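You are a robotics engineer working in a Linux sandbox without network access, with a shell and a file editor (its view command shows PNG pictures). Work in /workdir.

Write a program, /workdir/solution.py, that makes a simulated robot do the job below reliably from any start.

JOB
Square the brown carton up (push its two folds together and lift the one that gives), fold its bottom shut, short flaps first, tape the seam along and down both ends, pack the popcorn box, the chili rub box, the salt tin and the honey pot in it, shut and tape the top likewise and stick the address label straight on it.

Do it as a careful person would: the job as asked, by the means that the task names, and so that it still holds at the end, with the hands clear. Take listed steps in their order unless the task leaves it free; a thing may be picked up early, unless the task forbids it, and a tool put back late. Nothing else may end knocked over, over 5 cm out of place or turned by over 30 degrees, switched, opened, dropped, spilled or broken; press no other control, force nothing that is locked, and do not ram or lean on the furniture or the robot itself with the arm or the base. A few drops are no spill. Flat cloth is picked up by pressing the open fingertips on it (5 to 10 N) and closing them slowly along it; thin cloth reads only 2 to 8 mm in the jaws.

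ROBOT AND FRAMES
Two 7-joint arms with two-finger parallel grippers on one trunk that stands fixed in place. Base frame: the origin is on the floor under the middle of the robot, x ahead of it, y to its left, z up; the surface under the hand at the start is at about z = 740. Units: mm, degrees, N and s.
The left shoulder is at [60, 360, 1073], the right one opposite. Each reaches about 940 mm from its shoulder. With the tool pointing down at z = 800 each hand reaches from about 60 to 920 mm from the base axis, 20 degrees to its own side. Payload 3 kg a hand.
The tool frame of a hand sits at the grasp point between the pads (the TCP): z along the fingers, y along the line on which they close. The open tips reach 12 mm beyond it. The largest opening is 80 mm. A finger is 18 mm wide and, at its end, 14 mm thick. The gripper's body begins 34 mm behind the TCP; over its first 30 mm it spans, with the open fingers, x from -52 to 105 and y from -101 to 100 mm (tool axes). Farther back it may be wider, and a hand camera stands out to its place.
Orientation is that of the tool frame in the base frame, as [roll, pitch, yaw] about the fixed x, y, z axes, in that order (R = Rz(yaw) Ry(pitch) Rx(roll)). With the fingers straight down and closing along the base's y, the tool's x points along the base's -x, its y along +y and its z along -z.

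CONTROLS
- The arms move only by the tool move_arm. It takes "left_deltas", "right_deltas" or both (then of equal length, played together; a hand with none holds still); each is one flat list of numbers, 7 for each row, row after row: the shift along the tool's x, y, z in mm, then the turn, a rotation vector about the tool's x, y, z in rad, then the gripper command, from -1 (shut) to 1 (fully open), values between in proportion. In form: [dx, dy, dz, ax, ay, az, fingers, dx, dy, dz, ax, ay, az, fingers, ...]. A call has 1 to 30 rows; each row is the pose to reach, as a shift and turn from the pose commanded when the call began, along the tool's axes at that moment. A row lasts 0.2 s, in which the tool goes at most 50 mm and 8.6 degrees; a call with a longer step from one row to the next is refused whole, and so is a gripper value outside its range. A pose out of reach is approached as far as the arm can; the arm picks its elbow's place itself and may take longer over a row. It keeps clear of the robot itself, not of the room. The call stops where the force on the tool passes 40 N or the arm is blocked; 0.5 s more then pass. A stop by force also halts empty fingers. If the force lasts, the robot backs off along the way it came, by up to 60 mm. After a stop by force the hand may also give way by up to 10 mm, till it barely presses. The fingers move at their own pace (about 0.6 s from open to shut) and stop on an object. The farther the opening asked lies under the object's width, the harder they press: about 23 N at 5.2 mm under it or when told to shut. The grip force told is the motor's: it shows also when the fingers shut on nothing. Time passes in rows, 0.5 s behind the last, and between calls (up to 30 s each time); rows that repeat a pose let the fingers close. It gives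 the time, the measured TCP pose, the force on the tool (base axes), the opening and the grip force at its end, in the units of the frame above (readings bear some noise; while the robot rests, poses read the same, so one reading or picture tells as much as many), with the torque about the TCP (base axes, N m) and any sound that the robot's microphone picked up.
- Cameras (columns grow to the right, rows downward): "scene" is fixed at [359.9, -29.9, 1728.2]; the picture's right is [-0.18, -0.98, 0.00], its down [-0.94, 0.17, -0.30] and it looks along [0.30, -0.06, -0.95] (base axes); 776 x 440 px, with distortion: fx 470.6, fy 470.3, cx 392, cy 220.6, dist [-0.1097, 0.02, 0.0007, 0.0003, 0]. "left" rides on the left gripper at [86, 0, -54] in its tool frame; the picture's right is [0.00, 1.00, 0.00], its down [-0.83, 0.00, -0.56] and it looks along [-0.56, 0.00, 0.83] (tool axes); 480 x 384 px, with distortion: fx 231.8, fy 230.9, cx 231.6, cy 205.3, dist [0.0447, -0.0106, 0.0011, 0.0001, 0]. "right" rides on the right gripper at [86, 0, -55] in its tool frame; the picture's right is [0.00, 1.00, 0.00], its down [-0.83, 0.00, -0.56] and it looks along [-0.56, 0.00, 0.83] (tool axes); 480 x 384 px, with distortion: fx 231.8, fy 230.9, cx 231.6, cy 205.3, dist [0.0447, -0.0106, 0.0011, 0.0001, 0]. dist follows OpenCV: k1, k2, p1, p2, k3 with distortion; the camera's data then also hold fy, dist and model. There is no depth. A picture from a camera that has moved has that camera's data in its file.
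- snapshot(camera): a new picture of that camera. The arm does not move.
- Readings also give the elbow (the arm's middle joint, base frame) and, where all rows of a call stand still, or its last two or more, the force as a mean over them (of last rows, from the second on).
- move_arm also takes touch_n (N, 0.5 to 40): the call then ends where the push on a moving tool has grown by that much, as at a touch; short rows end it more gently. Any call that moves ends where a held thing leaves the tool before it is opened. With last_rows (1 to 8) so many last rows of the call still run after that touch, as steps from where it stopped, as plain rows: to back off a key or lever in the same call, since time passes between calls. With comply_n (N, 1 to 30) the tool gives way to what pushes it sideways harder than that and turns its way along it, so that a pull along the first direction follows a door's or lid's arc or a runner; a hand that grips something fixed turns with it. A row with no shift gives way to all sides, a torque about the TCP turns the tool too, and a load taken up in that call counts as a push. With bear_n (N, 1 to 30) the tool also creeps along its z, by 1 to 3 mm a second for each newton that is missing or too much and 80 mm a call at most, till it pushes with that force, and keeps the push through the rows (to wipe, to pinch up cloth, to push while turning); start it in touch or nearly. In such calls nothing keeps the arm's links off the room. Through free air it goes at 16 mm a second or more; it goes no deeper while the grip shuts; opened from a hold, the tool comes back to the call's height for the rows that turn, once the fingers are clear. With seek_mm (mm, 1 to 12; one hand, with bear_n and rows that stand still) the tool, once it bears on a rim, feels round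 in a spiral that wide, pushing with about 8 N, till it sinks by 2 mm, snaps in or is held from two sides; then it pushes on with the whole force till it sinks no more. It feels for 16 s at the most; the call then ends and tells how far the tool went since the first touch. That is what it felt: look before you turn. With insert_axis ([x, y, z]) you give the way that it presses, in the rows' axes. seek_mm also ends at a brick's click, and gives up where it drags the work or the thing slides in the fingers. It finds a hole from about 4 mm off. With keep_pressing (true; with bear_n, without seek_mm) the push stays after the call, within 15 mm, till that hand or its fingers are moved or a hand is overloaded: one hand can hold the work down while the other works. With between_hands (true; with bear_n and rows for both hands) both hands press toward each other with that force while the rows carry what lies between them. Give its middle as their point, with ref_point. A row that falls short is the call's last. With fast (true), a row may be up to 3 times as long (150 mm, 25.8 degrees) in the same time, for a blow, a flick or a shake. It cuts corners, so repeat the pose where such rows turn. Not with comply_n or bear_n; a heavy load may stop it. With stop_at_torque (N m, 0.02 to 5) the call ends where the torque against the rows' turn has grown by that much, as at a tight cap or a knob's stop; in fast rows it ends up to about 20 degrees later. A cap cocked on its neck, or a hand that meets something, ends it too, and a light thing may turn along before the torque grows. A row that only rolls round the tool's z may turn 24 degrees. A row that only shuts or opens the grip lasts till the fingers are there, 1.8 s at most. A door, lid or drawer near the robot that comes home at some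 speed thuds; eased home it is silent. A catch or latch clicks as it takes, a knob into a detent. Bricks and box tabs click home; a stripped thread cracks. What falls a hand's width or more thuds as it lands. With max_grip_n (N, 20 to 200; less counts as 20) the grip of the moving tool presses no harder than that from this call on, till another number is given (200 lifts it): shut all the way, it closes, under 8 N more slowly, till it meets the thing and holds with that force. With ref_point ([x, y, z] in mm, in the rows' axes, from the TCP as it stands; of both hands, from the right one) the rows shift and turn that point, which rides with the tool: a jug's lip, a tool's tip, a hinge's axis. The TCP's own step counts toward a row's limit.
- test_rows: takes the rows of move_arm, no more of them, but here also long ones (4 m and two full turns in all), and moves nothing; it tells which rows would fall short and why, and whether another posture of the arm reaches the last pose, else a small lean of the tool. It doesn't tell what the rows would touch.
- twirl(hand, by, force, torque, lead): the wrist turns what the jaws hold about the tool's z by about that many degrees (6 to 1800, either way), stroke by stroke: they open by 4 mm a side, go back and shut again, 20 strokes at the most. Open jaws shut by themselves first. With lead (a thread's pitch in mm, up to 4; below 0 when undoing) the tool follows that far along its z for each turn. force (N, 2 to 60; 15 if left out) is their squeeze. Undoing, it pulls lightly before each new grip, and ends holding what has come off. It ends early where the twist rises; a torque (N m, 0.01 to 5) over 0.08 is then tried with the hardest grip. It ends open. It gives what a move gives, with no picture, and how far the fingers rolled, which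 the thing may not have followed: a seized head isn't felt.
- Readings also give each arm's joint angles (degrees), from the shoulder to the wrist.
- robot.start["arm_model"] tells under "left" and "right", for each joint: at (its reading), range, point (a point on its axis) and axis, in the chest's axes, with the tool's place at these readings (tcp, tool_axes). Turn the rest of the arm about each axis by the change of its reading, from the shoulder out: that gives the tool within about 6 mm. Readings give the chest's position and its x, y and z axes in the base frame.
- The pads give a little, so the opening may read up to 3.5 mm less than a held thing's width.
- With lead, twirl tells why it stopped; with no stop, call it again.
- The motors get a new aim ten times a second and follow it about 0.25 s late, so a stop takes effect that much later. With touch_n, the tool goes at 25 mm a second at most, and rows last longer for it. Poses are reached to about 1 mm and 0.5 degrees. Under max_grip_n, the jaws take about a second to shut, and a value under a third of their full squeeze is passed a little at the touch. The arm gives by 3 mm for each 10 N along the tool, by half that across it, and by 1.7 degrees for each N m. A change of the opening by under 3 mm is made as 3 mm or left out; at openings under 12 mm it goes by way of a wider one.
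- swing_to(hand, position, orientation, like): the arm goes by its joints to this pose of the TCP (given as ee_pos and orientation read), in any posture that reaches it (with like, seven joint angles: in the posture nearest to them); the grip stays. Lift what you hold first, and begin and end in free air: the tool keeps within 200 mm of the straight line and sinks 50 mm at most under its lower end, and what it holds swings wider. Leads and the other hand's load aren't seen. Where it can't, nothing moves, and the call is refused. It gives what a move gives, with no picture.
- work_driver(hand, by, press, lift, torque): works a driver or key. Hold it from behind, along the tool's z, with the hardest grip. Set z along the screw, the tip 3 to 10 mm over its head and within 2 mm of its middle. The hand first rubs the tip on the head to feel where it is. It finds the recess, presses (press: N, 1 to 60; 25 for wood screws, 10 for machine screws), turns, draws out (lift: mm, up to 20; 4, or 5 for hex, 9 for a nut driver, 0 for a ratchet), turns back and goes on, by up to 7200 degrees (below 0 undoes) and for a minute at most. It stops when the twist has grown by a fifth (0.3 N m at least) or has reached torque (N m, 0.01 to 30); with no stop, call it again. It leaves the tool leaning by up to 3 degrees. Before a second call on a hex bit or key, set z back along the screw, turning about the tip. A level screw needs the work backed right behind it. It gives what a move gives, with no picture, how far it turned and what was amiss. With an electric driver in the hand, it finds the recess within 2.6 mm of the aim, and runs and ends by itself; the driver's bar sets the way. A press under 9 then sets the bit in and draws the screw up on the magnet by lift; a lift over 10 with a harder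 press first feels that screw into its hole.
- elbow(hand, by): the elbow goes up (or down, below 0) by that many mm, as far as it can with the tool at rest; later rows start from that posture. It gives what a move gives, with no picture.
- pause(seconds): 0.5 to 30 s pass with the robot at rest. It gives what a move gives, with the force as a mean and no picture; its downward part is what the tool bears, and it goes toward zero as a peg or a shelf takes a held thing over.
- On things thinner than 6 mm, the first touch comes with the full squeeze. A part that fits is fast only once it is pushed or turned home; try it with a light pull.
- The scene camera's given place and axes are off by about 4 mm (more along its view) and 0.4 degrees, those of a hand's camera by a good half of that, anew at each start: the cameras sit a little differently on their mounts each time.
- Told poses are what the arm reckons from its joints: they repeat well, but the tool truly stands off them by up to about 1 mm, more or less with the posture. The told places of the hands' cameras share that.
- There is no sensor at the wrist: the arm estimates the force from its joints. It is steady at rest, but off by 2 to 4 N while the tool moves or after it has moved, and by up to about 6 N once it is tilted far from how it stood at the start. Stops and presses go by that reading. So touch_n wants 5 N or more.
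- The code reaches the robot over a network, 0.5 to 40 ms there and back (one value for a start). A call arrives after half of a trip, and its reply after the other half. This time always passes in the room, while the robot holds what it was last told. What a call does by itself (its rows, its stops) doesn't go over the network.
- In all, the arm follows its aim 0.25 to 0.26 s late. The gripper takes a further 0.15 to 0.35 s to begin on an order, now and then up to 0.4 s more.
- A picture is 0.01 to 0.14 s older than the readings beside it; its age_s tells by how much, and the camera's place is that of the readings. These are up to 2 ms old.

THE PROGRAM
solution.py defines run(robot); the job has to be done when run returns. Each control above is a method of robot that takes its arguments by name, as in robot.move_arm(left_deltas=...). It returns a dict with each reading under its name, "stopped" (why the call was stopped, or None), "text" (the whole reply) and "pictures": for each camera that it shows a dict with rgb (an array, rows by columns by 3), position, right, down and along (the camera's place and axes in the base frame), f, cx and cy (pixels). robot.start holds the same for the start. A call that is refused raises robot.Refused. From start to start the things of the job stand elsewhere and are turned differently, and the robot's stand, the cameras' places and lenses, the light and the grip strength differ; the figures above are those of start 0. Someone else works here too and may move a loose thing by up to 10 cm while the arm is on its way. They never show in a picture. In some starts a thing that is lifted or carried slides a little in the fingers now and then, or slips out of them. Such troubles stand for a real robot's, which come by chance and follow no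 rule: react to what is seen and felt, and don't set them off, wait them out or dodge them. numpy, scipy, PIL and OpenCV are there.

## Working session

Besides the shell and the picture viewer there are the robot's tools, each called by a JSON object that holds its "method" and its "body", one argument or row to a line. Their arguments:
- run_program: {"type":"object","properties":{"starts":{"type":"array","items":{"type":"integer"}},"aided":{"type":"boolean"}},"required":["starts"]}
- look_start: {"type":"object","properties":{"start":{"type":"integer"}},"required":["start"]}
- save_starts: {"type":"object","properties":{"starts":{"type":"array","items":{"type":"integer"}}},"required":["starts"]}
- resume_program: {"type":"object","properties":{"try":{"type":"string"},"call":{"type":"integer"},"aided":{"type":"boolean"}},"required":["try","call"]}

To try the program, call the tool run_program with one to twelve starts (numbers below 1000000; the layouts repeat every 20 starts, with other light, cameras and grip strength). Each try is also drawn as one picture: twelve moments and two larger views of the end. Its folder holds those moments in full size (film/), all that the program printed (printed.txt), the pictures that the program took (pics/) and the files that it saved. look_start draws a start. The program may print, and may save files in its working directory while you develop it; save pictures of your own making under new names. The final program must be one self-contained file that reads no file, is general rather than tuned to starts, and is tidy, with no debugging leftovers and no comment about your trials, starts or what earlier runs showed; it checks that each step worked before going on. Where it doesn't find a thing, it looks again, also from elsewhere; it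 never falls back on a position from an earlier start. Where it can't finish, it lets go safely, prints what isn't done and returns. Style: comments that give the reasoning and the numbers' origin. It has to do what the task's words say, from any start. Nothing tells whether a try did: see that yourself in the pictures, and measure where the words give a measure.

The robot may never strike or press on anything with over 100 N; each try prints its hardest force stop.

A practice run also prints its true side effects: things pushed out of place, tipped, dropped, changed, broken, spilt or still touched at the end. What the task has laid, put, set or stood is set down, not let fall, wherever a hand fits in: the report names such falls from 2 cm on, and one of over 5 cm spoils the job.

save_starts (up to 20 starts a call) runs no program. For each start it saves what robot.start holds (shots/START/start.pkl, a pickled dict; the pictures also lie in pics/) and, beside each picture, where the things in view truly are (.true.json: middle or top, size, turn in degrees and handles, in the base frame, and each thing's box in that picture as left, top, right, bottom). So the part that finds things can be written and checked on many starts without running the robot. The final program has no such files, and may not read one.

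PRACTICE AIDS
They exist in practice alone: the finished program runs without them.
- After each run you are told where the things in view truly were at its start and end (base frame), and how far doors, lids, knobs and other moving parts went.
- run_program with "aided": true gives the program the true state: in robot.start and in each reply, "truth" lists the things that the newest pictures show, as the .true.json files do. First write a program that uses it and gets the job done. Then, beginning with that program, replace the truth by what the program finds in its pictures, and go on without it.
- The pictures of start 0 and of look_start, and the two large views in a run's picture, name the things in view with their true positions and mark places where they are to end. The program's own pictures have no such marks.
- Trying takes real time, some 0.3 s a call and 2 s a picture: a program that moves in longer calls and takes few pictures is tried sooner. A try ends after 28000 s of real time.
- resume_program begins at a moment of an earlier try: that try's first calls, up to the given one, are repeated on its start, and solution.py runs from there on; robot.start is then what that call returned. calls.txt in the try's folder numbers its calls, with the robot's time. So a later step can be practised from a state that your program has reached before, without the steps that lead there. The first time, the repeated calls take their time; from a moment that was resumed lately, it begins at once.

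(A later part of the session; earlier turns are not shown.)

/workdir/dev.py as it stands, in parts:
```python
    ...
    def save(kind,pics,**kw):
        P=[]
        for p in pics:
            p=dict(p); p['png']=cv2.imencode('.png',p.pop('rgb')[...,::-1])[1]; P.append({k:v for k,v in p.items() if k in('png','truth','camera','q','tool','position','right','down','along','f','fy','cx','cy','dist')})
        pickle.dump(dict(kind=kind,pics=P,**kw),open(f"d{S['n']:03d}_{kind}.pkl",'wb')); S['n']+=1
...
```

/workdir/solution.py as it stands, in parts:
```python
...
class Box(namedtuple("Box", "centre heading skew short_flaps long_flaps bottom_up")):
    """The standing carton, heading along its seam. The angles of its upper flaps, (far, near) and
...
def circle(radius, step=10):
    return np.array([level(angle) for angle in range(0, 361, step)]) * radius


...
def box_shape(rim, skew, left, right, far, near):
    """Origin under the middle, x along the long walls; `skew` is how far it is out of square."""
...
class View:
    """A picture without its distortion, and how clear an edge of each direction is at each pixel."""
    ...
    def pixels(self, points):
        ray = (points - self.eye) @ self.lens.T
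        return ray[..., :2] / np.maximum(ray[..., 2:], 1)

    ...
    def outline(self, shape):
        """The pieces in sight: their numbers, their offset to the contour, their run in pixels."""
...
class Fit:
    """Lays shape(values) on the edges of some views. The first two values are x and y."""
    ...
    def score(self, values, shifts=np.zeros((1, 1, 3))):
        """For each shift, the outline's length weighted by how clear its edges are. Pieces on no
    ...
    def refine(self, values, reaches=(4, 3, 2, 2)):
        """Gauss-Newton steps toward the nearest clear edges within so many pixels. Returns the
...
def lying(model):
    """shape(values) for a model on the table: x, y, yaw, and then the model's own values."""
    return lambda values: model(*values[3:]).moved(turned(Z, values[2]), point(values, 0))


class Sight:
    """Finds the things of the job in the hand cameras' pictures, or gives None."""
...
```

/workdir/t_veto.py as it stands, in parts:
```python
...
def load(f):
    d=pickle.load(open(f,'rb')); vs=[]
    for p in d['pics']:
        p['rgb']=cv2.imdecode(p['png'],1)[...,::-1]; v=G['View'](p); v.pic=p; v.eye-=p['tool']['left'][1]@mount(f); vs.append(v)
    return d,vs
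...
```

View /workdir/s2.png

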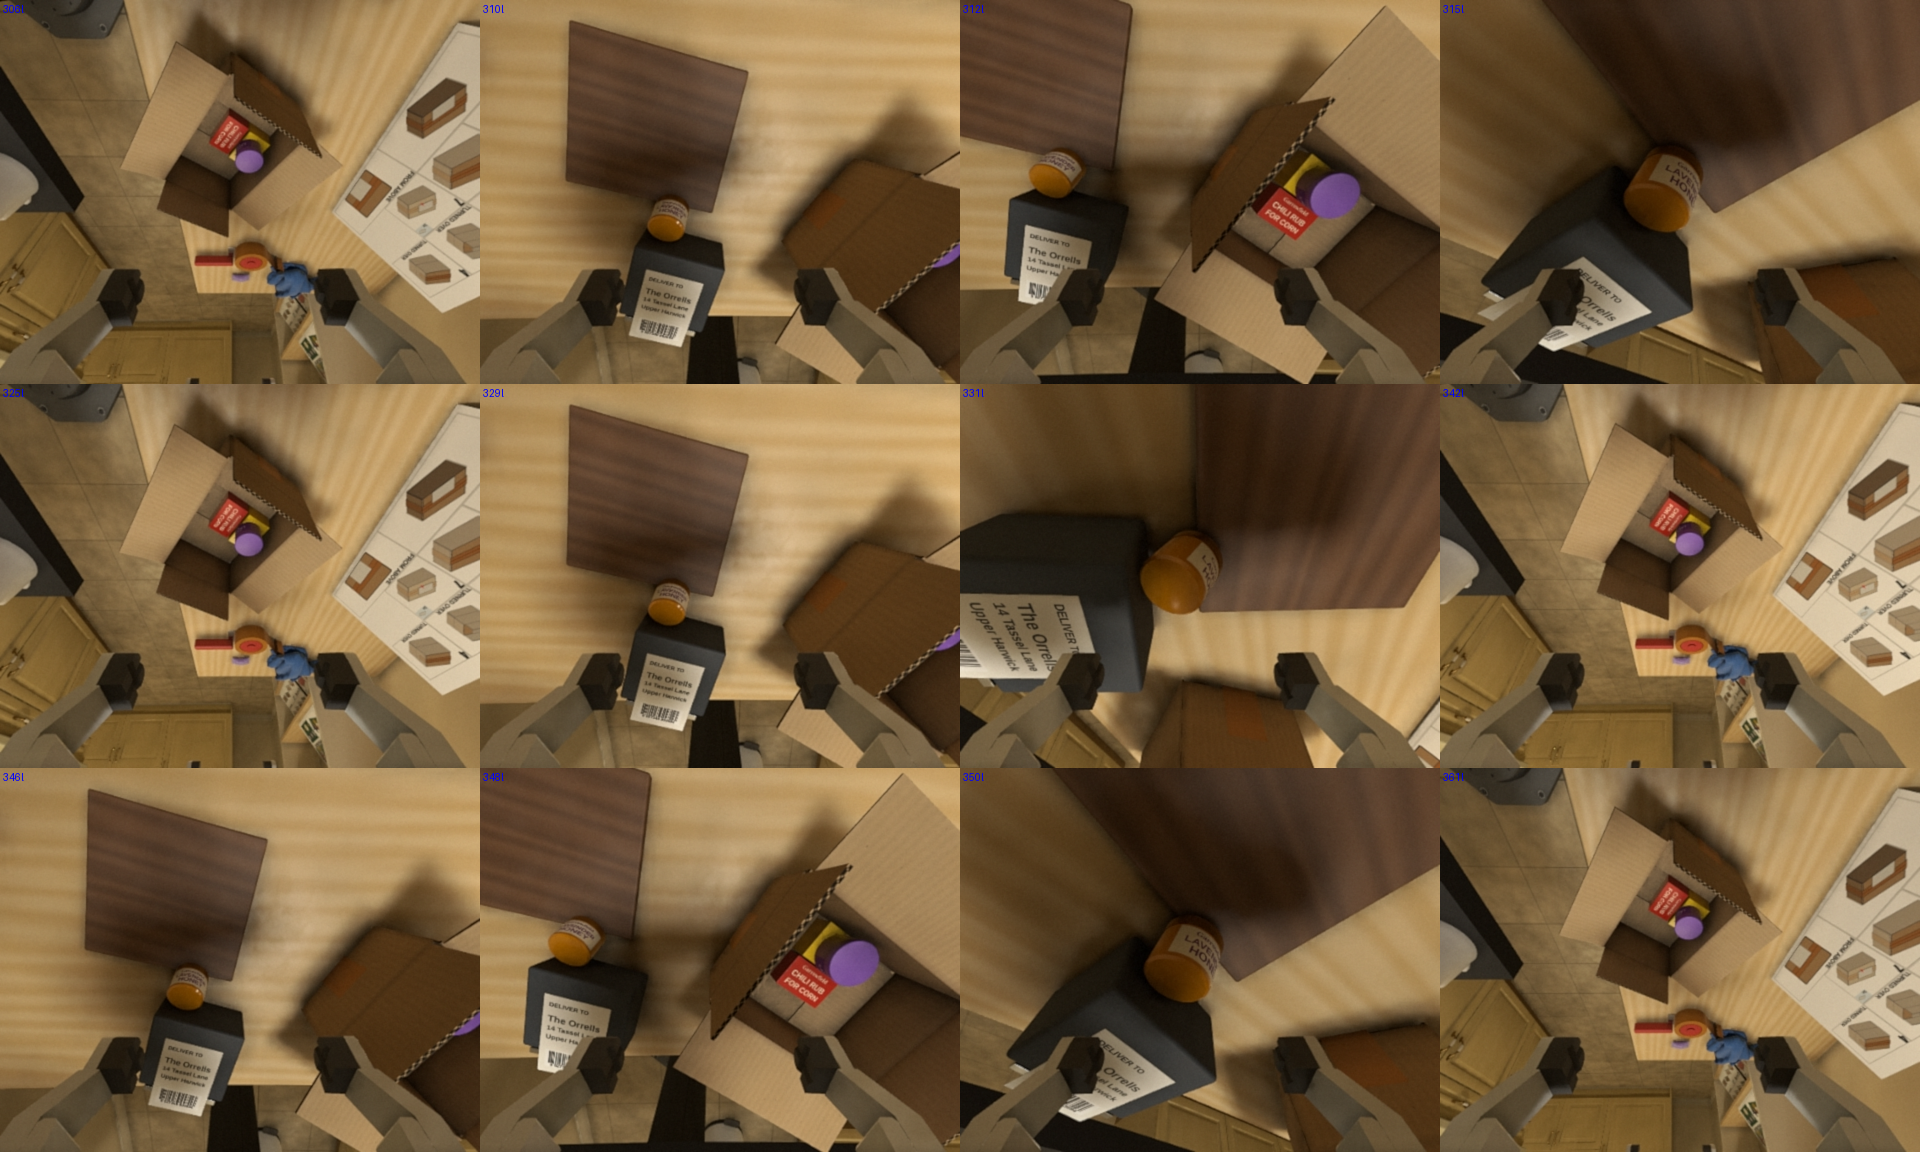

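```bash
cd /workdir && cat src/b_see.py | sed -n '330,$p'
```

```text
                clear = map_coordinates(view.edges, (direction(runs)[:, None] + 0 * row, row, column), order=1)
                gap = offsets[(clear - 0.04 * (offsets / reach) ** 2).argmax(1)]
                on_edge = (clear.max(1) > 0.08) & (abs(gap) < reach)
                weight = lengths * on_edge * np.minimum(clear.max(1), 0.25) / (1 + (2 * gap / reach) ** 2)
                moves = np.array([view.pixels(each.points[seen] + swell) - pixels for each in nudged])
                slopes = 2 * np.sum(moves * across, 2)
                normal += (slopes * weight) @ slopes.T
                gain += (slopes * weight) @ gap
                found += lengths @ on_edge
                whole += lengths @ view.holds(shape.points[seen] + swell)
            values = values + np.linalg.solve(normal, gain)
        return values, found / whole


def lying(model):
    """shape(values) for a model on the table: x, y, yaw, and then the model's own values."""
    return lambda values: model(*values[3:]).moved(turned(Z, values[2]), point(values, 0))


class Sight:
    """Finds the things of the job in the hand cameras' pictures, or gives None."""

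    def __init__(self, robot, arms):
        self.robot, self.arms = robot, arms
        self.mount_error = {}

    def picture(self, hand):
        return self.robot.snapshot(camera=hand)["pictures"][hand]

    def view(self, hand):
        """A camera sits a few mm off its told place. The first picture with open jaws shows by how
        much, as the pads' place on the hand is known."""
        view, (tcp, axes) = View(self.picture(hand)), self.arms.pose(hand)
        if hand not in self.mount_error and self.arms.width(hand) > 79:
            fit = Fit([view.in_frame(tcp, axes)], lambda shift: pads_shape().moved(np.eye(3), shift))
            shift, support = fit.refine(fit.place(np.zeros(3), 8, 1, 8, 1))
            if support > 0.9:
                self.mount_error[hand] = shift
        view.eye -= axes @ self.mount_error.get(hand, np.zeros(3))
        return view

    def carton(self, fit, guess, turn, rings, flaps=()):
        """The better of a search near the guess and one 120 mm round it, as far as someone may
        have moved it. The angles are tried one after the other. Many of the carton's edges are
        too faint to see, so a good half of them will do."""
        near, far = fit.place(guess, 16, 4, 9, 3), fit.place(guess, 120, 6, turn, 4)
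        fits = []
        for values in [near] + [far] * bool(abs(far - near).max() > 8):
            for reach, step in ((16, 4), (4, 2)):
                values = fit.place(fit.search(values, 3, rings, reach, step), reach, step, step * 2, step / 2)
                for number, angles in enumerate(flaps, 4):
                    values = fit.search(values, number, angles)
            fits.append(fit.refine(values))
        values, support = max(fits, key=lambda each: fit.score(each[0])[0])
        return values if support > 0.55 else None

    def sleeve(self, views, expected):
        guess = np.array([*expected.fold, expected.yaw, expected.ring], float)
        values = self.carton(Fit(views, lying(sleeve_shape)), guess, 36, range(2, 120, 3))
        return None if values is None else Sleeve(values[:2], *values[2:])

    def box(self, views, expected):
        """Flaps that lie under others, or under tape, are taken to be shut."""
        free = 0 if min(expected.long_flaps) > 80 else 2 if min(expected.long_flaps) > 30 else 4
        shut = (90,) * (4 - free)
        flaps = (*expected.long_flaps, *expected.short_flaps)[:free]
        guess = np.array([*expected.centre, expected.heading, expected.skew, *flaps], float)
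        long, short = range(-90, 91, 5), range(-20, 111, 5)
        values = self.carton(Fit(views, lying(lambda *angles: box_shape(expected.rim, *angles, *shut))), guess,
                             20, range(-36, 37, 3), (long, long, short, short)[:free])
        if values is None:
            return None
        flaps = (*values[4:], *shut)
        return Box(values[:2], values[2], values[3], flaps[2:], flaps[:2], expected.bottom_up)

    def thing(self, views, shape, colour, expected, reach, turn):
        """The best place for a coloured shape, and its merit: 1 if all edges and all the colour are there."""
        fit = Fit(views, lying(lambda: shape), colour)
        values = fit.place(np.array([*expected.xy, expected.yaw], float), reach, 4, turn, 5)
        values, support = fit.refine(fit.place(values, 4, 1, min(turn, 4), 1), (3, 2, 2))
        merit = 0.7 * support + 0.3 * fit.paint(fit.shape(values))[0]
        return Thing(values[:2], values[2] if turn else expected.yaw), merit

    def gun(self, views, expected):
        gun, merit = self.thing(views, gun_shape(), "red", expected, 140, 30)
        return gun if merit > 0.78 else None

    def fallen_gun(self, views, near, least):
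        """The gun's origin, and its yaw, pitch and roll. It lies in one of the ways in which it comes
        to rest, or nearly so if it leans on something."""
        shape, found = fallen_gun_shape().moved(np.eye(3), -ROLL), []
        fit = Fit(views, lambda values: shape.moved(euler(values[2:5]), point(values, values[5])), "red")
        for rest in GUN_RESTS:
            values = fit.place(np.array([*near, 0, *rest]), 260, 5, 180, 5)
            for number in (3, 5, 2):
                values = fit.search(values, number, values[number] + np.arange(-12, 13, 3), 6, 2)
            values, support = fit.refine(values)
            found.append((0.7 * support + 0.3 * fit.paint(fit.shape(values))[0], values))
        merit, values = max(found, key=lambda each: each[0])
        return (point(values, values[5]) - euler(values[2:5]) @ ROLL, values[2:5]) if merit > least else None

    def gun_sag(self):
        """By how many degrees the held gun's head has sunk about the line on which the jaws close.
        The camera looks down on the handle's tail, whose sides it sees as those of a rounded bar."""
        view = self.view("right").in_frame(*self.arms.pose("right"))

        def clearness(sag, shift):
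            axes = turned(Y, sag)
            half = 12.9 / np.sqrt(1 - (17.5 / (view.eye @ axes[:, 2])) ** 2)
            tail = np.linspace(45, 90 - 2.2 * sag, 30)
            edges = (view.pixels(grid(tail, [shift + y], [0]) @ axes.T) for y in (half, -half))
            return sum(view.edges[(direction(edge[-1:] - edge[:1]), *view.index(edge))].mean() for edge in edges)

        return max(product(np.arange(-3, 19, 0.25), np.arange(-1.5, 1.6, 0.25)), key=lambda each: clearness(*each))[0]

    def good(self, views, name, expected, reach):
        """On the board or the table, upright or on its side: the more usual way wins a tie. Glare and
        print mislead the coarse search, so each quarter of the area and each half of the turns has its own."""
        found = [(0.72, None)]
        for doubt, good, floor in ((0, GOODS[name], BOARD), (0.03, GOODS[name], TABLE),
                                   (0.05, tipped(GOODS[name]), BOARD), (0.08, tipped(GOODS[name]), TABLE)):
            shape, turn = good_shape(good, floor), 0 if good.form == "can" else 45
            for *quarter, yaw in product((-reach / 2, reach / 2), (-reach / 2, reach / 2), {0, 2 * turn}):
                guess = Thing(expected.xy + quarter, expected.yaw + yaw)
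                thing, merit = self.thing(views, shape, good.colour, guess, reach / 2, turn)
                # A sliver at the picture's edge fits anywhere. Card in shade is as yellow as honey, but all round.
                top = point(thing.xy, floor + good.height)
                if views[0].holds(top + circle(25)).all():
                    all_round = views[0].shows(good.colour, top + circle(50)).mean()
                    found.append((merit - doubt - 0.25 * all_round, Lying(*thing, floor, good)))
        return max(found, key=lambda each: each[0])[1]

    def still_there(self, views, expected):
        """The fingers hide some of it, so it only has to fit there about as well as anywhere near."""
        shape = good_shape(expected.good, expected.floor)
        here, elsewhere = (self.thing(views, shape, expected.good.colour, expected, reach, 0)[1] for reach in (0, 60))
        return here > max(0.6, elsewhere - 0.07)

    def label(self, views, expected, height):
        label, merit = self.thing(views, label_shape(height), "white", expected, 140, 35)
        return label if merit > 0.78 else None
```

```bash
cd /workdir && export OMP_NUM_THREADS=1 && cat > t_flap2.py <<'EOF'
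import sys,glob,json,numpy as np,cv2
from PIL import Image
import solution as S
def pic(f):
    j=json.load(open(f[:-4]+'.json')); j['rgb']=np.array(Image.open(f).convert('RGB')); return j
ims=[]
for d,n in (('runs/092_start225',386),('runs/092_start224',369)):
    ps=[pic(f'{d}/pics/{n}_left.png'),pic(f'{d}/pics/{n+1}_right.png')]
    views=[S.View(p) for p in ps]
    box=S.Sight(None,None).box(views,S.Box(S.TAPE_AT,10.,0.,(90,90),(48,48),False)); print(box)
    fit=S.Fit(views,S.lying(lambda *a:S.box_shape(box.rim,*a,90,90)))
    v=np.array([*box.centre,box.heading,box.skew,*box.long_flaps])
    for k in (4,5):
        print([ (a,round(fit.score(np.r_[v[:k],a,v[k+1:]])[0])) for a in range(28,50,2)])
    for a in (34,42):
        w=v.copy(); w[4]=a; w2,sup=fit.refine(w); print(a,np.round(w2,1),round(sup,3),fit.score(w2))
        for p,view in zip(ps,views):
            K=np.array([[p['f'],0,p['cx']],[0,p['fy'],p['cy']],[0,0,1]])
            im=cv2.resize(cv2.undistort(p['rgb'],K,np.array(p['dist'])),None,fx=3,fy=3,interpolation=cv2.INTER_CUBIC)
            sh=fit.shape(w2); seen,sw,_=view.outline(sh)
            for q in view.pixels(sh.points[seen]+sw): cv2.circle(im,tuple(np.rint(q*3+1).astype(int)),1,(0,255,255),-1)
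            ims.append(im[180:640,420:940])
Image.fromarray(np.vstack([np.hstack(ims[:4]),np.hstack(ims[4:])])).save('s1.png')
EOF
python t_flap2.py
```

```text
Box(centre=array([ 601.53082231, -215.76885431]), heading=np.float64(10.506784445808641), skew=np.float64(0.6501317065369608), short_flaps=(90, 90), long_flaps=(np.float64(33.51854231182994), np.float64(41.350288429829895)), bottom_up=False)
[(28, 350), (30, 374), (32, 391), (34, 393), (36, 384), (38, 371), (40, 382), (42, 376), (44, 380), (46, 342), (48, 327)]
[(28, 337), (30, 349), (32, 361), (34, 363), (36, 361), (38, 383), (40, 405), (42, 390), (44, 399), (46, 367), (48, 359)]
34 [ 601.5 -215.9   10.4    0.8   33.6   41.9] 0.893 [387.67423085]
42 [ 601.2 -215.7   10.3    1.    42.9   41.8] 0.876 [375.13455567]
Box(centre=array([ 603.95179519, -216.98012748]), heading=np.float64(10.048537814154438), skew=np.float64(1.7886774893453914), short_flaps=(90, 90), long_flaps=(np.float64(41.75439592534671), np.float64(41.56186601540021)), bottom_up=False)
[(28, 308), (30, 319), (32, 338), (34, 351), (36, 366), (38, 392), (40, 388), (42, 375), (44, 366), (46, 352), (48, 352)]
[(28, 315), (30, 320), (32, 335), (34, 340), (36, 339), (38, 383), (40, 390), (42, 376), (44, 379), (46, 356), (48, 347)]
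34 [ 604.  -217.1   10.     1.7   40.6   41.7] 0.909 [386.19560745]
42 [ 603.9 -217.1   10.     1.7   41.6   41.7] 0.908 [378.48226405]
```

View /workdir/s1.png

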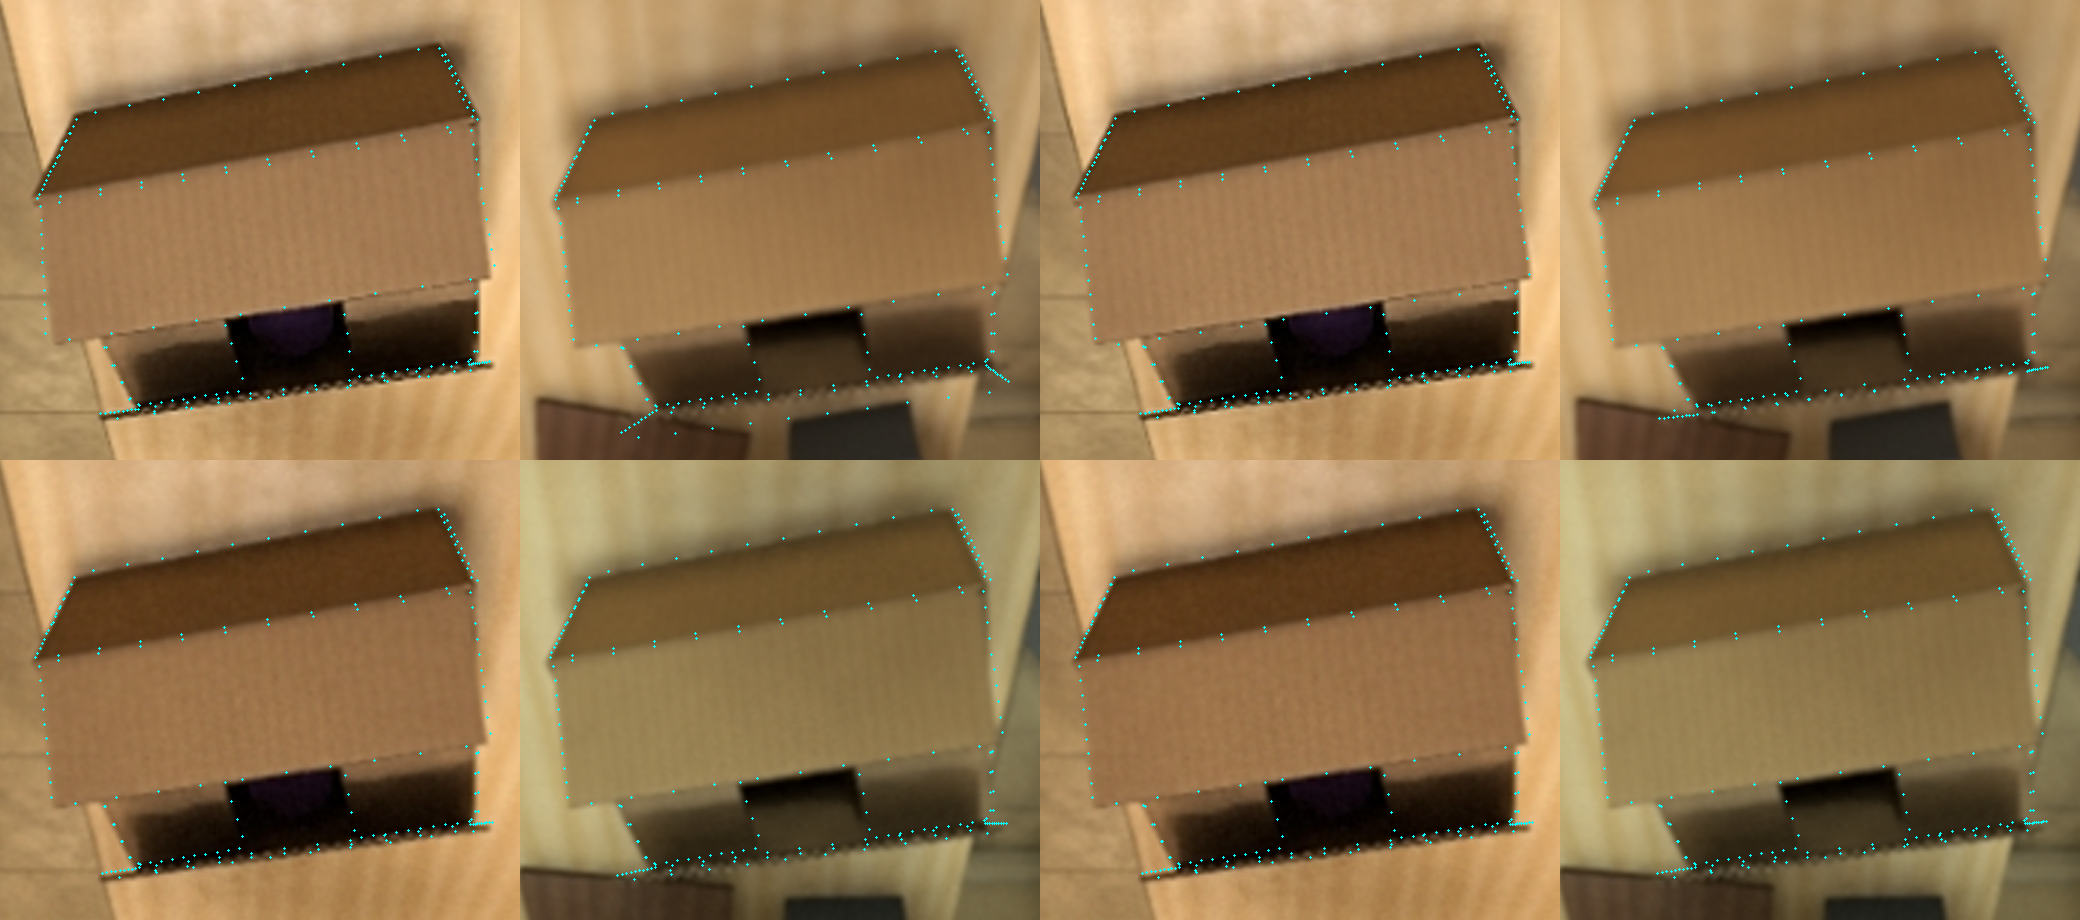

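```bash
cd /workdir && cat > sheet2.py <<'EOF'
import sys
from PIL import Image, ImageDraw
out,cols=sys.argv[1],int(sys.argv[2]); names=sys.argv[3:]
w,h=320,256
W=Image.new('RGB',(w*cols,h*((len(names)+cols-1)//cols)))
for k,n in enumerate(names):
    d,n=n.split(':'); r,s=d.split('/')
    f=f"runs/{r}_start{s}/pics/{n[:-1]}_{'left' if n[-1]=='l' else 'right'}.png"
    i=Image.open(f).convert('RGB').resize((w,h),Image.LANCZOS); ImageDraw.Draw(i).text((3,3),s+' '+n,fill=(0,0,255)); W.paste(i,(k%cols*w,k//cols*h))
W.save(out)
EOF
python sheet2.py s1.png 6 092/224:{268,270,273,288,297,302}l 092/225:{284,286,289,304,314,319}l 092/235:{269,271,274,289,300,306}l 092/235:{303,306,320,323,326,337}l 092/229:{271,273,288,290,293,305}l; for s in 224 225 229 235; do cat runs/092_start$s/printed.txt; done
```

```text
Trouble as I pack the salt tin: the salt tin is not between the fingers
The carton is packed, taped and labelled.
Trouble as I pack the salt tin: the salt tin is not between the fingers
Trouble as I fold the top's long flaps: the long flaps stand up again
Trouble as I fold the top's long flaps: the long flaps stand up again
Trouble as I fold the top's long flaps: the long flaps stand up again
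Trouble as I fold the top's long flaps: the long flaps stand up again
Trouble as I fold the top's long flaps: the long flaps stand up again
Trouble as I fold the top's long flaps: the long flaps stand up again
The carton is packed, taped and labelled.
Trouble as I pack the salt tin: the salt tin is no longer under the hand
The carton is packed, taped and labelled.
Trouble as I pack the salt tin: the salt tin is not between the fingers
Trouble as I pack the salt tin: the salt tin is not between the fingers
The carton is packed, taped and labelled.
```

View /workdir/s1.png

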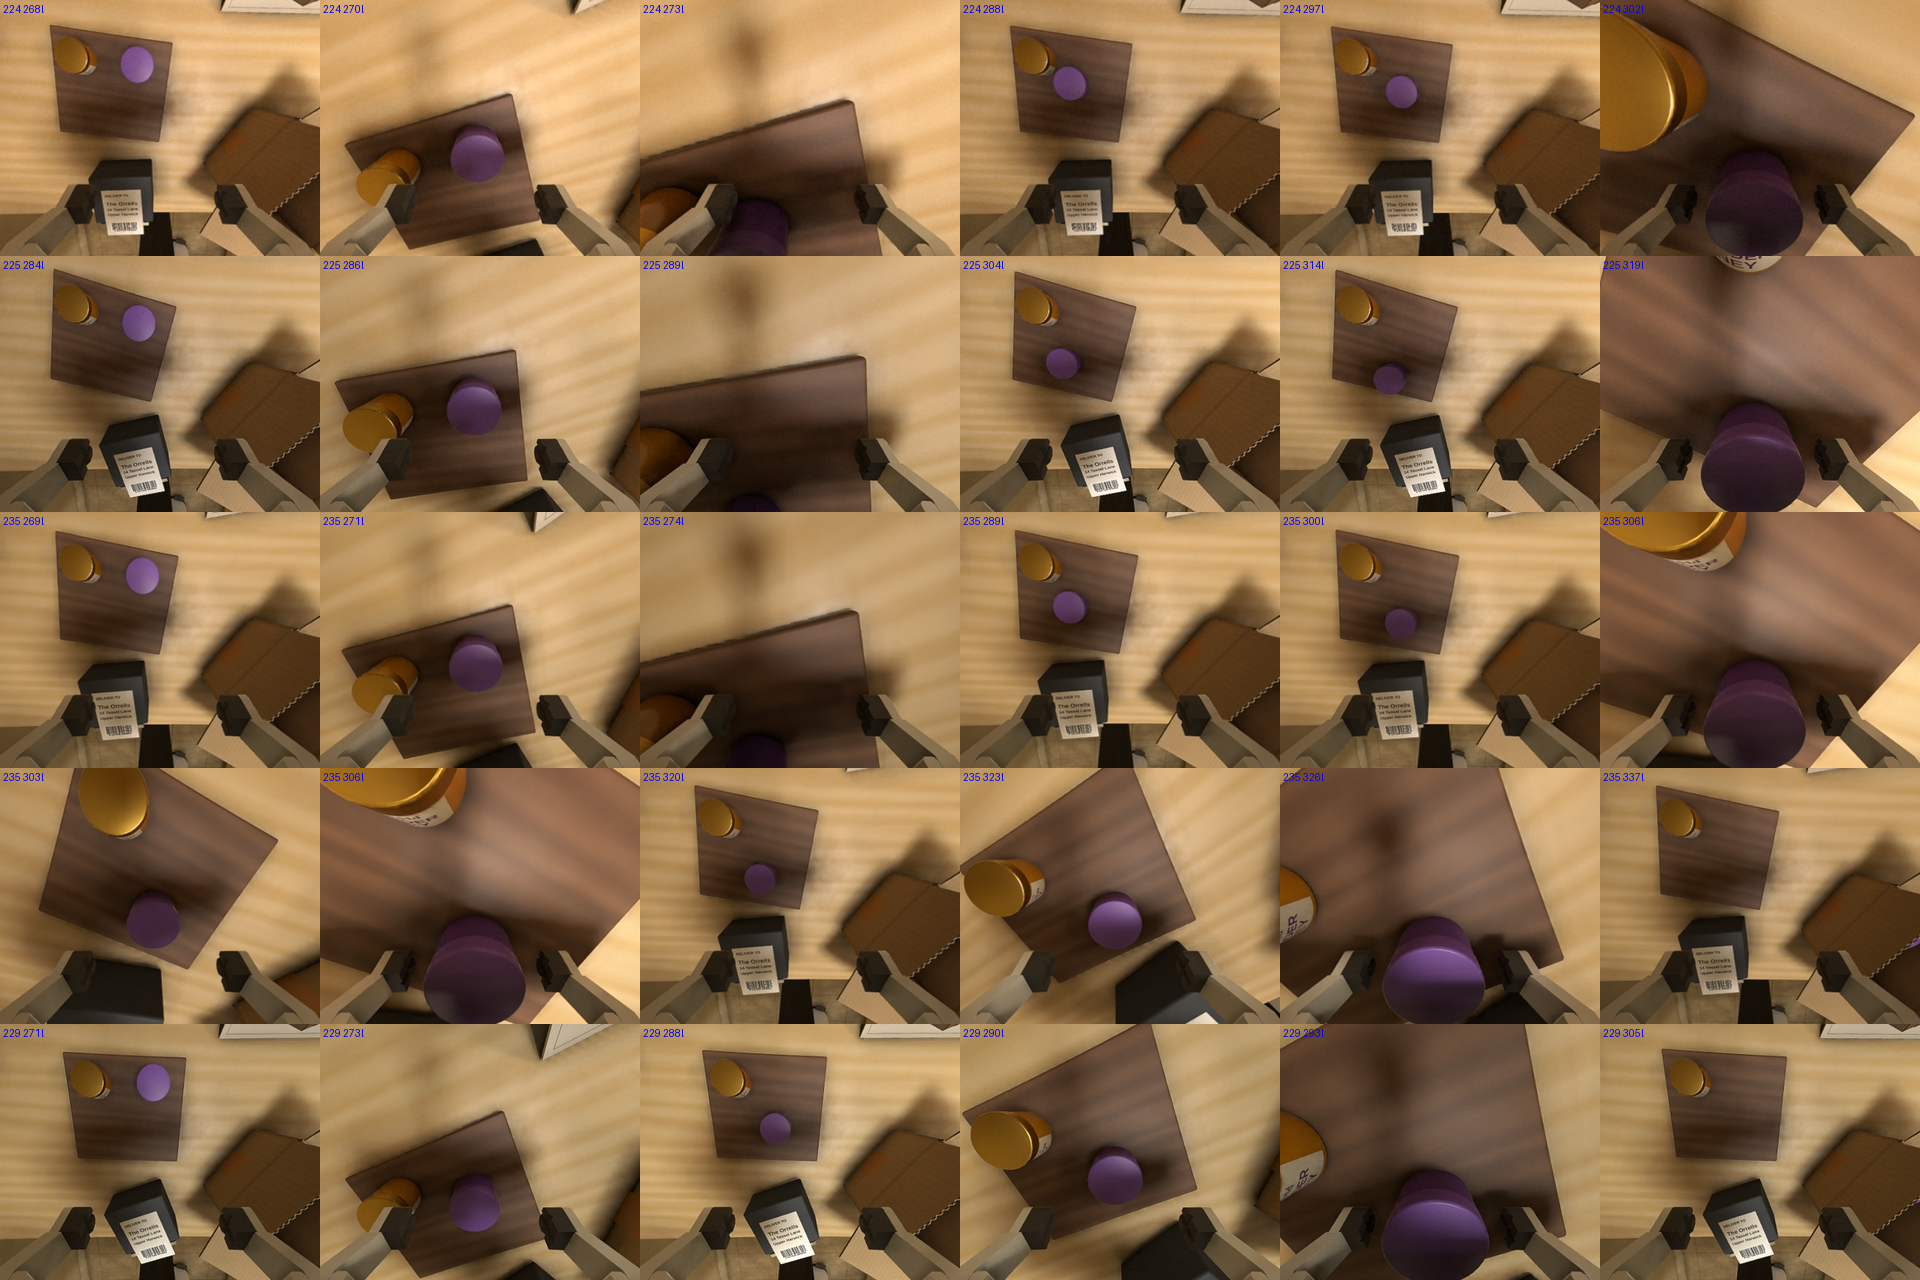

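```bash
cd /workdir && python sheet2.py s1.png 6 092/230:{287,289,292,365,367,369,371,387,389,391,393,412}l; sed -n '296,305p;372,384p' runs/092_start230/calls.txt; head -20 runs/091_start*/printed.txt; cat x11.py | tail -60; cat mk.sh
```

```text
296 558.3 s swing_to
297 560.6 s move_arm
298 562.0 s swing_to
299 562.0 s snapshot
300 562.1 s snapshot
301 565.3 s move_arm
302 569.0 s move_arm
303 569.0 s snapshot
304 571.6 s move_arm
305 571.6 s snapshot
372 671.1 s move_arm
373 671.8 s move_arm
374 672.9 s swing_to
375 675.4 s swing_to
==> runs/091_start130/printed.txt <==
p0 F p1b c0 F c1b s0 F s1c s0c s0c h0 h0r h1r h0c

==> runs/091_start134/printed.txt <==
p0 F p1b c0 c0b s0 F s1c s0c s0c h0 h0c h0r h0c

==> runs/091_start136/printed.txt <==
p0 F p1b c0 c0b s0 F s1c s0c s0r h0 h0r h0c h0c

==> runs/091_start138/printed.txt <==
p0 F p1b c0 F c1b s0 F F s2c s0c s0r h0 h0c h0c h0r

==> runs/091_start139/printed.txt <==
p0 F p1b c0 F c1b s0 F F s2c s1c s0r h0 h0r h0r h0c
TRACE=()
def experiment(robot):
    import dev
    j=Job(robot); a=j.arms; x=robot.start['right_ee_pos']; seed=int(abs(x[0]*10+x[1]*7)); rng=np.random.default_rng(seed)
    j.watch(np.array([640.,-200,800])); res=[]; j.box=Box(np.array([540.,-250]),90.,0,(0,0),(0,0),False)
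    def fetch(name):
        for attempt in range(6):
            try:
                lying=j.see_good(name)
                if lying and j.missed_grips and j.free_good(name,lying): dev.log('FREED'); res.append('F'); lying=j.see_good(name)
                check(lying,'not seen'); return attempt,j.take_good(name,lying)
            except Trouble as t:
                dev.log('TROUBLE',name,t); j.let_go(); j.watch(np.array([640.,-200,800]))
                if 'not seen' in str(t): break
        return 9,None
    def put(p,A):
        j.good_held=None; a.go({'left':(point(p,990),A)},{'left':(p+25*Z,A)},step=30); a.go({'left':(p-8*Z,A)},step=2,touch_n=6); a.grip('left',80); a.go({'left':(point(p,955),A)},step=15)
    names=list(PACKING)
    for n,name in enumerate(names):
      try:
        nb=j.see_good(names[(1,3,3,2)[n]]) if n<3 else None
        k,good=fetch(name); res.append(f'{name[0]}{k}')
        if k==9: continue
        p,A=j.good_held['left']
        for rep in range((1,1,3,3)[n]):
            if n==0:   # near the chili box, the finger just fitting in; then pushed on by the finger
                d=level(nb.yaw+90); d=d*np.sign(d[1]); gap=(point(nb.xy,0)-point(p,0))@d-72; put(p+d*(gap-19),A); q=p+d*(gap-19)
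                a.go({'left':(q-d*52+40*Z,A)},jaws={'left':0}); a.go({'left':(q-d*58+40*Z,A)},rows=3); a.go({'left':(q-d*58-8*Z,A)},step=8); a.go({'left':(q-d*(50-rng.uniform(8,15))-8*Z,A)},step=3); a.go({'left':(q-d*56+160*Z,A)})
            elif n==1: # against the honey pot
                put(point(nb.xy,p[2])-A[:,0]*(1,1,0)*(49-11+1),A)
            elif n==2 and rep==0:
                d=unit(point(nb.xy-p[:2],0)); q=point(nb.xy,p[2])-d*85; put(q,A)
                a.go({'left':(q-d*50+60*Z,A)},jaws={'left':0}); a.go({'left':(q-d*50+60*Z,A)},rows=3); a.go({'left':(q-d*50-10*Z,A)},step=8); a.go({'left':(q-d*(41-rng.uniform(25,33))-10*Z,A)},step=3); a.go({'left':(q-d*30+160*Z,A)})
            else:
                j.good_held=None; B=turned(level(rng.uniform(0,360)),rng.uniform(10,22))@reaching(-20,15); q=point(np.array((755,(30,120)[n-2]))+rng.uniform(-15,15,2),850)
                a.go({'left':(point(q,990),B)},{'left':(q,B)}); a.grip('left',80); a.go({'left':(point(q,960),B)}); a.wait(3)
            k,good=fetch(name); res.append(f'{name[0]}{k}{good.form[0] if good else ""}')
            if k==9: break
        else:
            at=point(((500,-300),(510,-235),(570,-235),(600,-170))[n],0); A=reaching(-45,20); j.good_held=None
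            a.go({'left':(at+955*Z,A)}); a.go({'left':(at+815*Z,A)},step=20); a.go({'left':(at+760*Z,A)},step=3,touch_n=6); a.grip('left',80); a.go({'left':(at+955*Z,A)})
      except Trouble as t: dev.log('SETUP',t); res.append('S'); j.let_go(); j.watch(np.array([640.,-200,800]))
    print(' '.join(res))
#!/bin/bash
# mk.sh truth|dev|final [extra.py]
cd /workdir
B=src/b_see.py; [ -f $B ] || B=src/b_stub.py
cat src/a_base.py $B src/c_job.py > solution.py
[ "$1" = final ] && exit 0
[ "$1" = truth ] && echo "USE_TRUTH = True" >> solution.py
[ -n "$2" ] && cat $2 >> solution.py
cat devtail.py >> solution.py
python -c "import ast;ast.parse(open('solution.py').read())"
```

View /workdir/s1.png

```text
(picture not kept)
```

```bash
cd /workdir && cat src/a_base.py
```

```text
"""Sets up the brown carton, packs it, tapes it shut and labels it.

The way through the job follows from how the things behave:
- The flat carton opens only when its folds are pushed together while one of them is lifted.
- Creases spring back by 50 to 60 degrees, but creep when they are held. So walls and short flaps
  are bent well past their place and held there, and one hand holds the long flaps down while the
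  other one tapes.
- The carton is light and slides easily. It is worked on from two sides at once, and it is moved
  to wherever both arms reach for the next step.

Everything is found by laying a model of its edges on the hand cameras' pictures. The sizes in the
models are measured on the things themselves. Each step checks its result by sight, feel or sound;
after a failure the hands let go, look again and repeat the step. Units: mm, degrees, N and s.
"""
import re
from collections import namedtuple
from contextlib import suppress
from copy import copy
from functools import partial
from itertools import cycle, product

import cv2
import numpy as np
from scipy.ndimage import map_coordinates
from scipy.spatial.transform import Rotation, Slerp

# ---------------------------------------------------------------------------- geometry
HANDS = ("left", "right")
X, Y, Z = np.eye(3)
TABLE = 740.0  # the surface under the hands, from the job's description


def cs(angle):
    return np.cos(np.radians(angle))


def sn(angle):
    return np.sin(np.radians(angle))


def level(heading):
    """The level unit vector with this heading."""
    return np.array([cs(heading), sn(heading), 0.0])


def point(xy, z):
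    return np.array([xy[0], xy[1], z], float)


def unit(v):
    return np.asarray(v, float) / np.linalg.norm(v)


def turned(axis, angle):
    """The matrix of a turn about this axis."""
    return Rotation.from_rotvec(unit(axis) * np.radians(angle)).as_matrix()


def euler(angles):
    """The matrix for a yaw, a pitch and a roll."""
    return Rotation.from_euler("ZYX", angles, degrees=True).as_matrix()


def frame(z, x):
    """Tool axes with the fingers along z and the camera's side as near to x as can be."""
    z = unit(z)
    x = unit(x - z * (x @ z))
    return np.column_stack([x, np.cross(z, x), z])


def leaning(side, lean):
    """Fingers down, the wrist leaning by `lean` toward `side`, the camera on that side."""
    return frame(-side * sn(lean) - Z * cs(lean), side * cs(lean) - Z * sn(lean))


def reaching(heading, lean):
    """Fingers down and, by `lean`, toward the heading; the camera on that side."""
    return leaning(level(heading), -lean)


def placed(feature, where, axes):
    """The tool pose that brings `feature` (tool frame) to `where`."""
    return where - axes @ np.asarray(feature, float), axes


def sides(left):
    """Each hand with the side that it works from."""
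    return (("left", left), ("right", -left))


# Places on the hand. The tips are 12 mm beyond the TCP and a finger is 18 mm wide; the outer edge
# is the one on the camera's side.
TIP = (0, 0, 12)
INNER_EDGE = (-9, 0, 12)
OUTER_EDGE = (9, 0, 12)
DOWN = leaning(-X, 0)


class Trouble(Exception):
    """A step did not go as it should."""


class OutOfReach(Trouble):
    """The hand has gone only as far as the arm can."""


def check(holds, otherwise):
    if not holds:
        raise Trouble(otherwise)


# ---------------------------------------------------------------------------- moving
class Arms:
    """Moves the hands through poses (position, axes) in the base frame. `aim` is the commanded
    pose, from which the rows of a call count; a hand that presses on something stands off it."""

    def __init__(self, robot):
        self.robot, self.now = robot, robot.start
        self.aim = {hand: self.pose(hand) for hand in HANDS}
        self.opening = {hand: 80.0 for hand in HANDS}
        self.sounds = []

    def pose(self, hand):
        axes = Rotation.from_euler("xyz", self.now[hand + "_orientation"], degrees=True)
        return np.array(self.now[hand + "_ee_pos"], float), axes.as_matrix()

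    def force(self, hand):
        return np.array(self.now[hand + "_force"], float)

    def width(self, hand):
        return self.now[hand + "_width"]

    def joints(self, hand):
        return np.array(self.now[hand + "_joint angles"], float)

    def go(self, *stations, step=45, turn=8, rows=1, jaws=None, **options):
        """Straight lines through stations ({hand: pose}), by at most `step` mm and `turn` degrees
        a row (the robot allows 50 and 8.6) and in at least `rows` rows to each. Returns whether a
        touch that was asked for ended the move."""
        self.opening.update(jaws or {})
        paths = {hand: [] for station in stations for hand in station}
        at = {hand: self.aim[hand] for hand in paths}
        for station in stations:
            count = rows
            for hand, (p, axes) in station.items():
                angle = np.degrees(Rotation.from_matrix(at[hand][1].T @ axes).magnitude())
                need = max(np.linalg.norm(p - at[hand][0]) / step, angle / turn)
                count = max(count, int(np.ceil(need)))
            for hand, (p0, axes0) in at.items():
                p1, axes1 = at[hand] = station.get(hand, at[hand])
                between = Slerp([0, 1], Rotation.from_matrix([axes0, axes1]))
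                paths[hand] += [(p0 + (p1 - p0) * k, between(k).as_matrix())
                                for k in np.linspace(0, 1, count + 1)[1:]]
        total = len(next(iter(paths.values())))
        return any(self.play({hand: path[first:first + 30] for hand, path in paths.items()}, options)
                   for first in range(0, total, 30))

    def call(self, control, **arguments):
        """Keeps the readings of the reply, and the words for what the microphone picked up."""
        try:
            self.now = getattr(self.robot, control)(**arguments)
        except self.robot.Refused as refusal:
            raise Trouble(f"{control} was refused: {refusal}") from None
        self.sounds += re.findall(r"\w+", " ".join(re.findall("heard:(.*)", self.now["text"])))

    def play(self, paths, options):
        """One call of move_arm. Any stop but a touch that was asked for is Trouble."""
        deltas = {}
        for hand, path in paths.items():
            p0, axes0 = self.aim[hand]
            deltas[hand + "_deltas"] = [
                float(value) for p, axes in path
                for value in (*axes0.T @ (p - p0), *Rotation.from_matrix(axes0.T @ axes).as_rotvec(),
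                              self.opening[hand] / 40 - 1)]
        self.call("move_arm", **deltas, **options)
        stopped = self.now["stopped"]
        if not stopped and "out of reach" not in self.now["text"]:
            self.aim.update({hand: path[-1] for hand, path in paths.items()})
            return False
        self.settle()
        if not stopped:
            raise OutOfReach("a pose is out of reach")
        check("as much as was asked" in stopped, stopped)
        return True

    def settle(self):
        """After a stop the robot's aim is where it stands, no longer where it was sent."""
        self.aim = {hand: self.pose(hand) for hand in HANDS}

    def shift(self, **by):
        self.go({hand: (self.aim[hand][0] + d, self.aim[hand][1]) for hand, d in by.items()}, step=30)

    def grip(self, hand, opening):
        """Returns the width that the jaws come to. Five rows cover their delay and their travel."""
        self.go({hand: self.aim[hand]}, rows=5, jaws={hand: opening})
        return self.width(hand)

    def wait(self, seconds):
        self.call("pause", seconds=seconds)

    def swing(self, hand, pose, like):
        """Goes to the pose by the joints, ending in the posture nearest to `like`."""
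        orientation = Rotation.from_matrix(pose[1]).as_euler("xyz", degrees=True)
        self.call("swing_to", hand=hand, position=pose[0].tolist(), orientation=orientation.tolist(),
                  like=[float(angle) for angle in like])
        self.aim[hand] = pose
        if self.now["stopped"]:
            self.settle()
            raise Trouble("the swing was stopped: " + self.now["stopped"])

    def feel(self, station, depths, push, enough):
        """Goes on through station(depth) till push() has grown by `enough` since the first
        depth, which is to be in free air. Returns that depth, or None if nothing resisted.
        Unlike a stop by touch_n, this leaves the push on, also that of the other hand."""
        self.go(station(depths[0]), step=6)
        free = push()
        for depth in depths[1:]:
            self.go(station(depth), step=3)
            if push() - free >= enough:
                return depth
        return None
```

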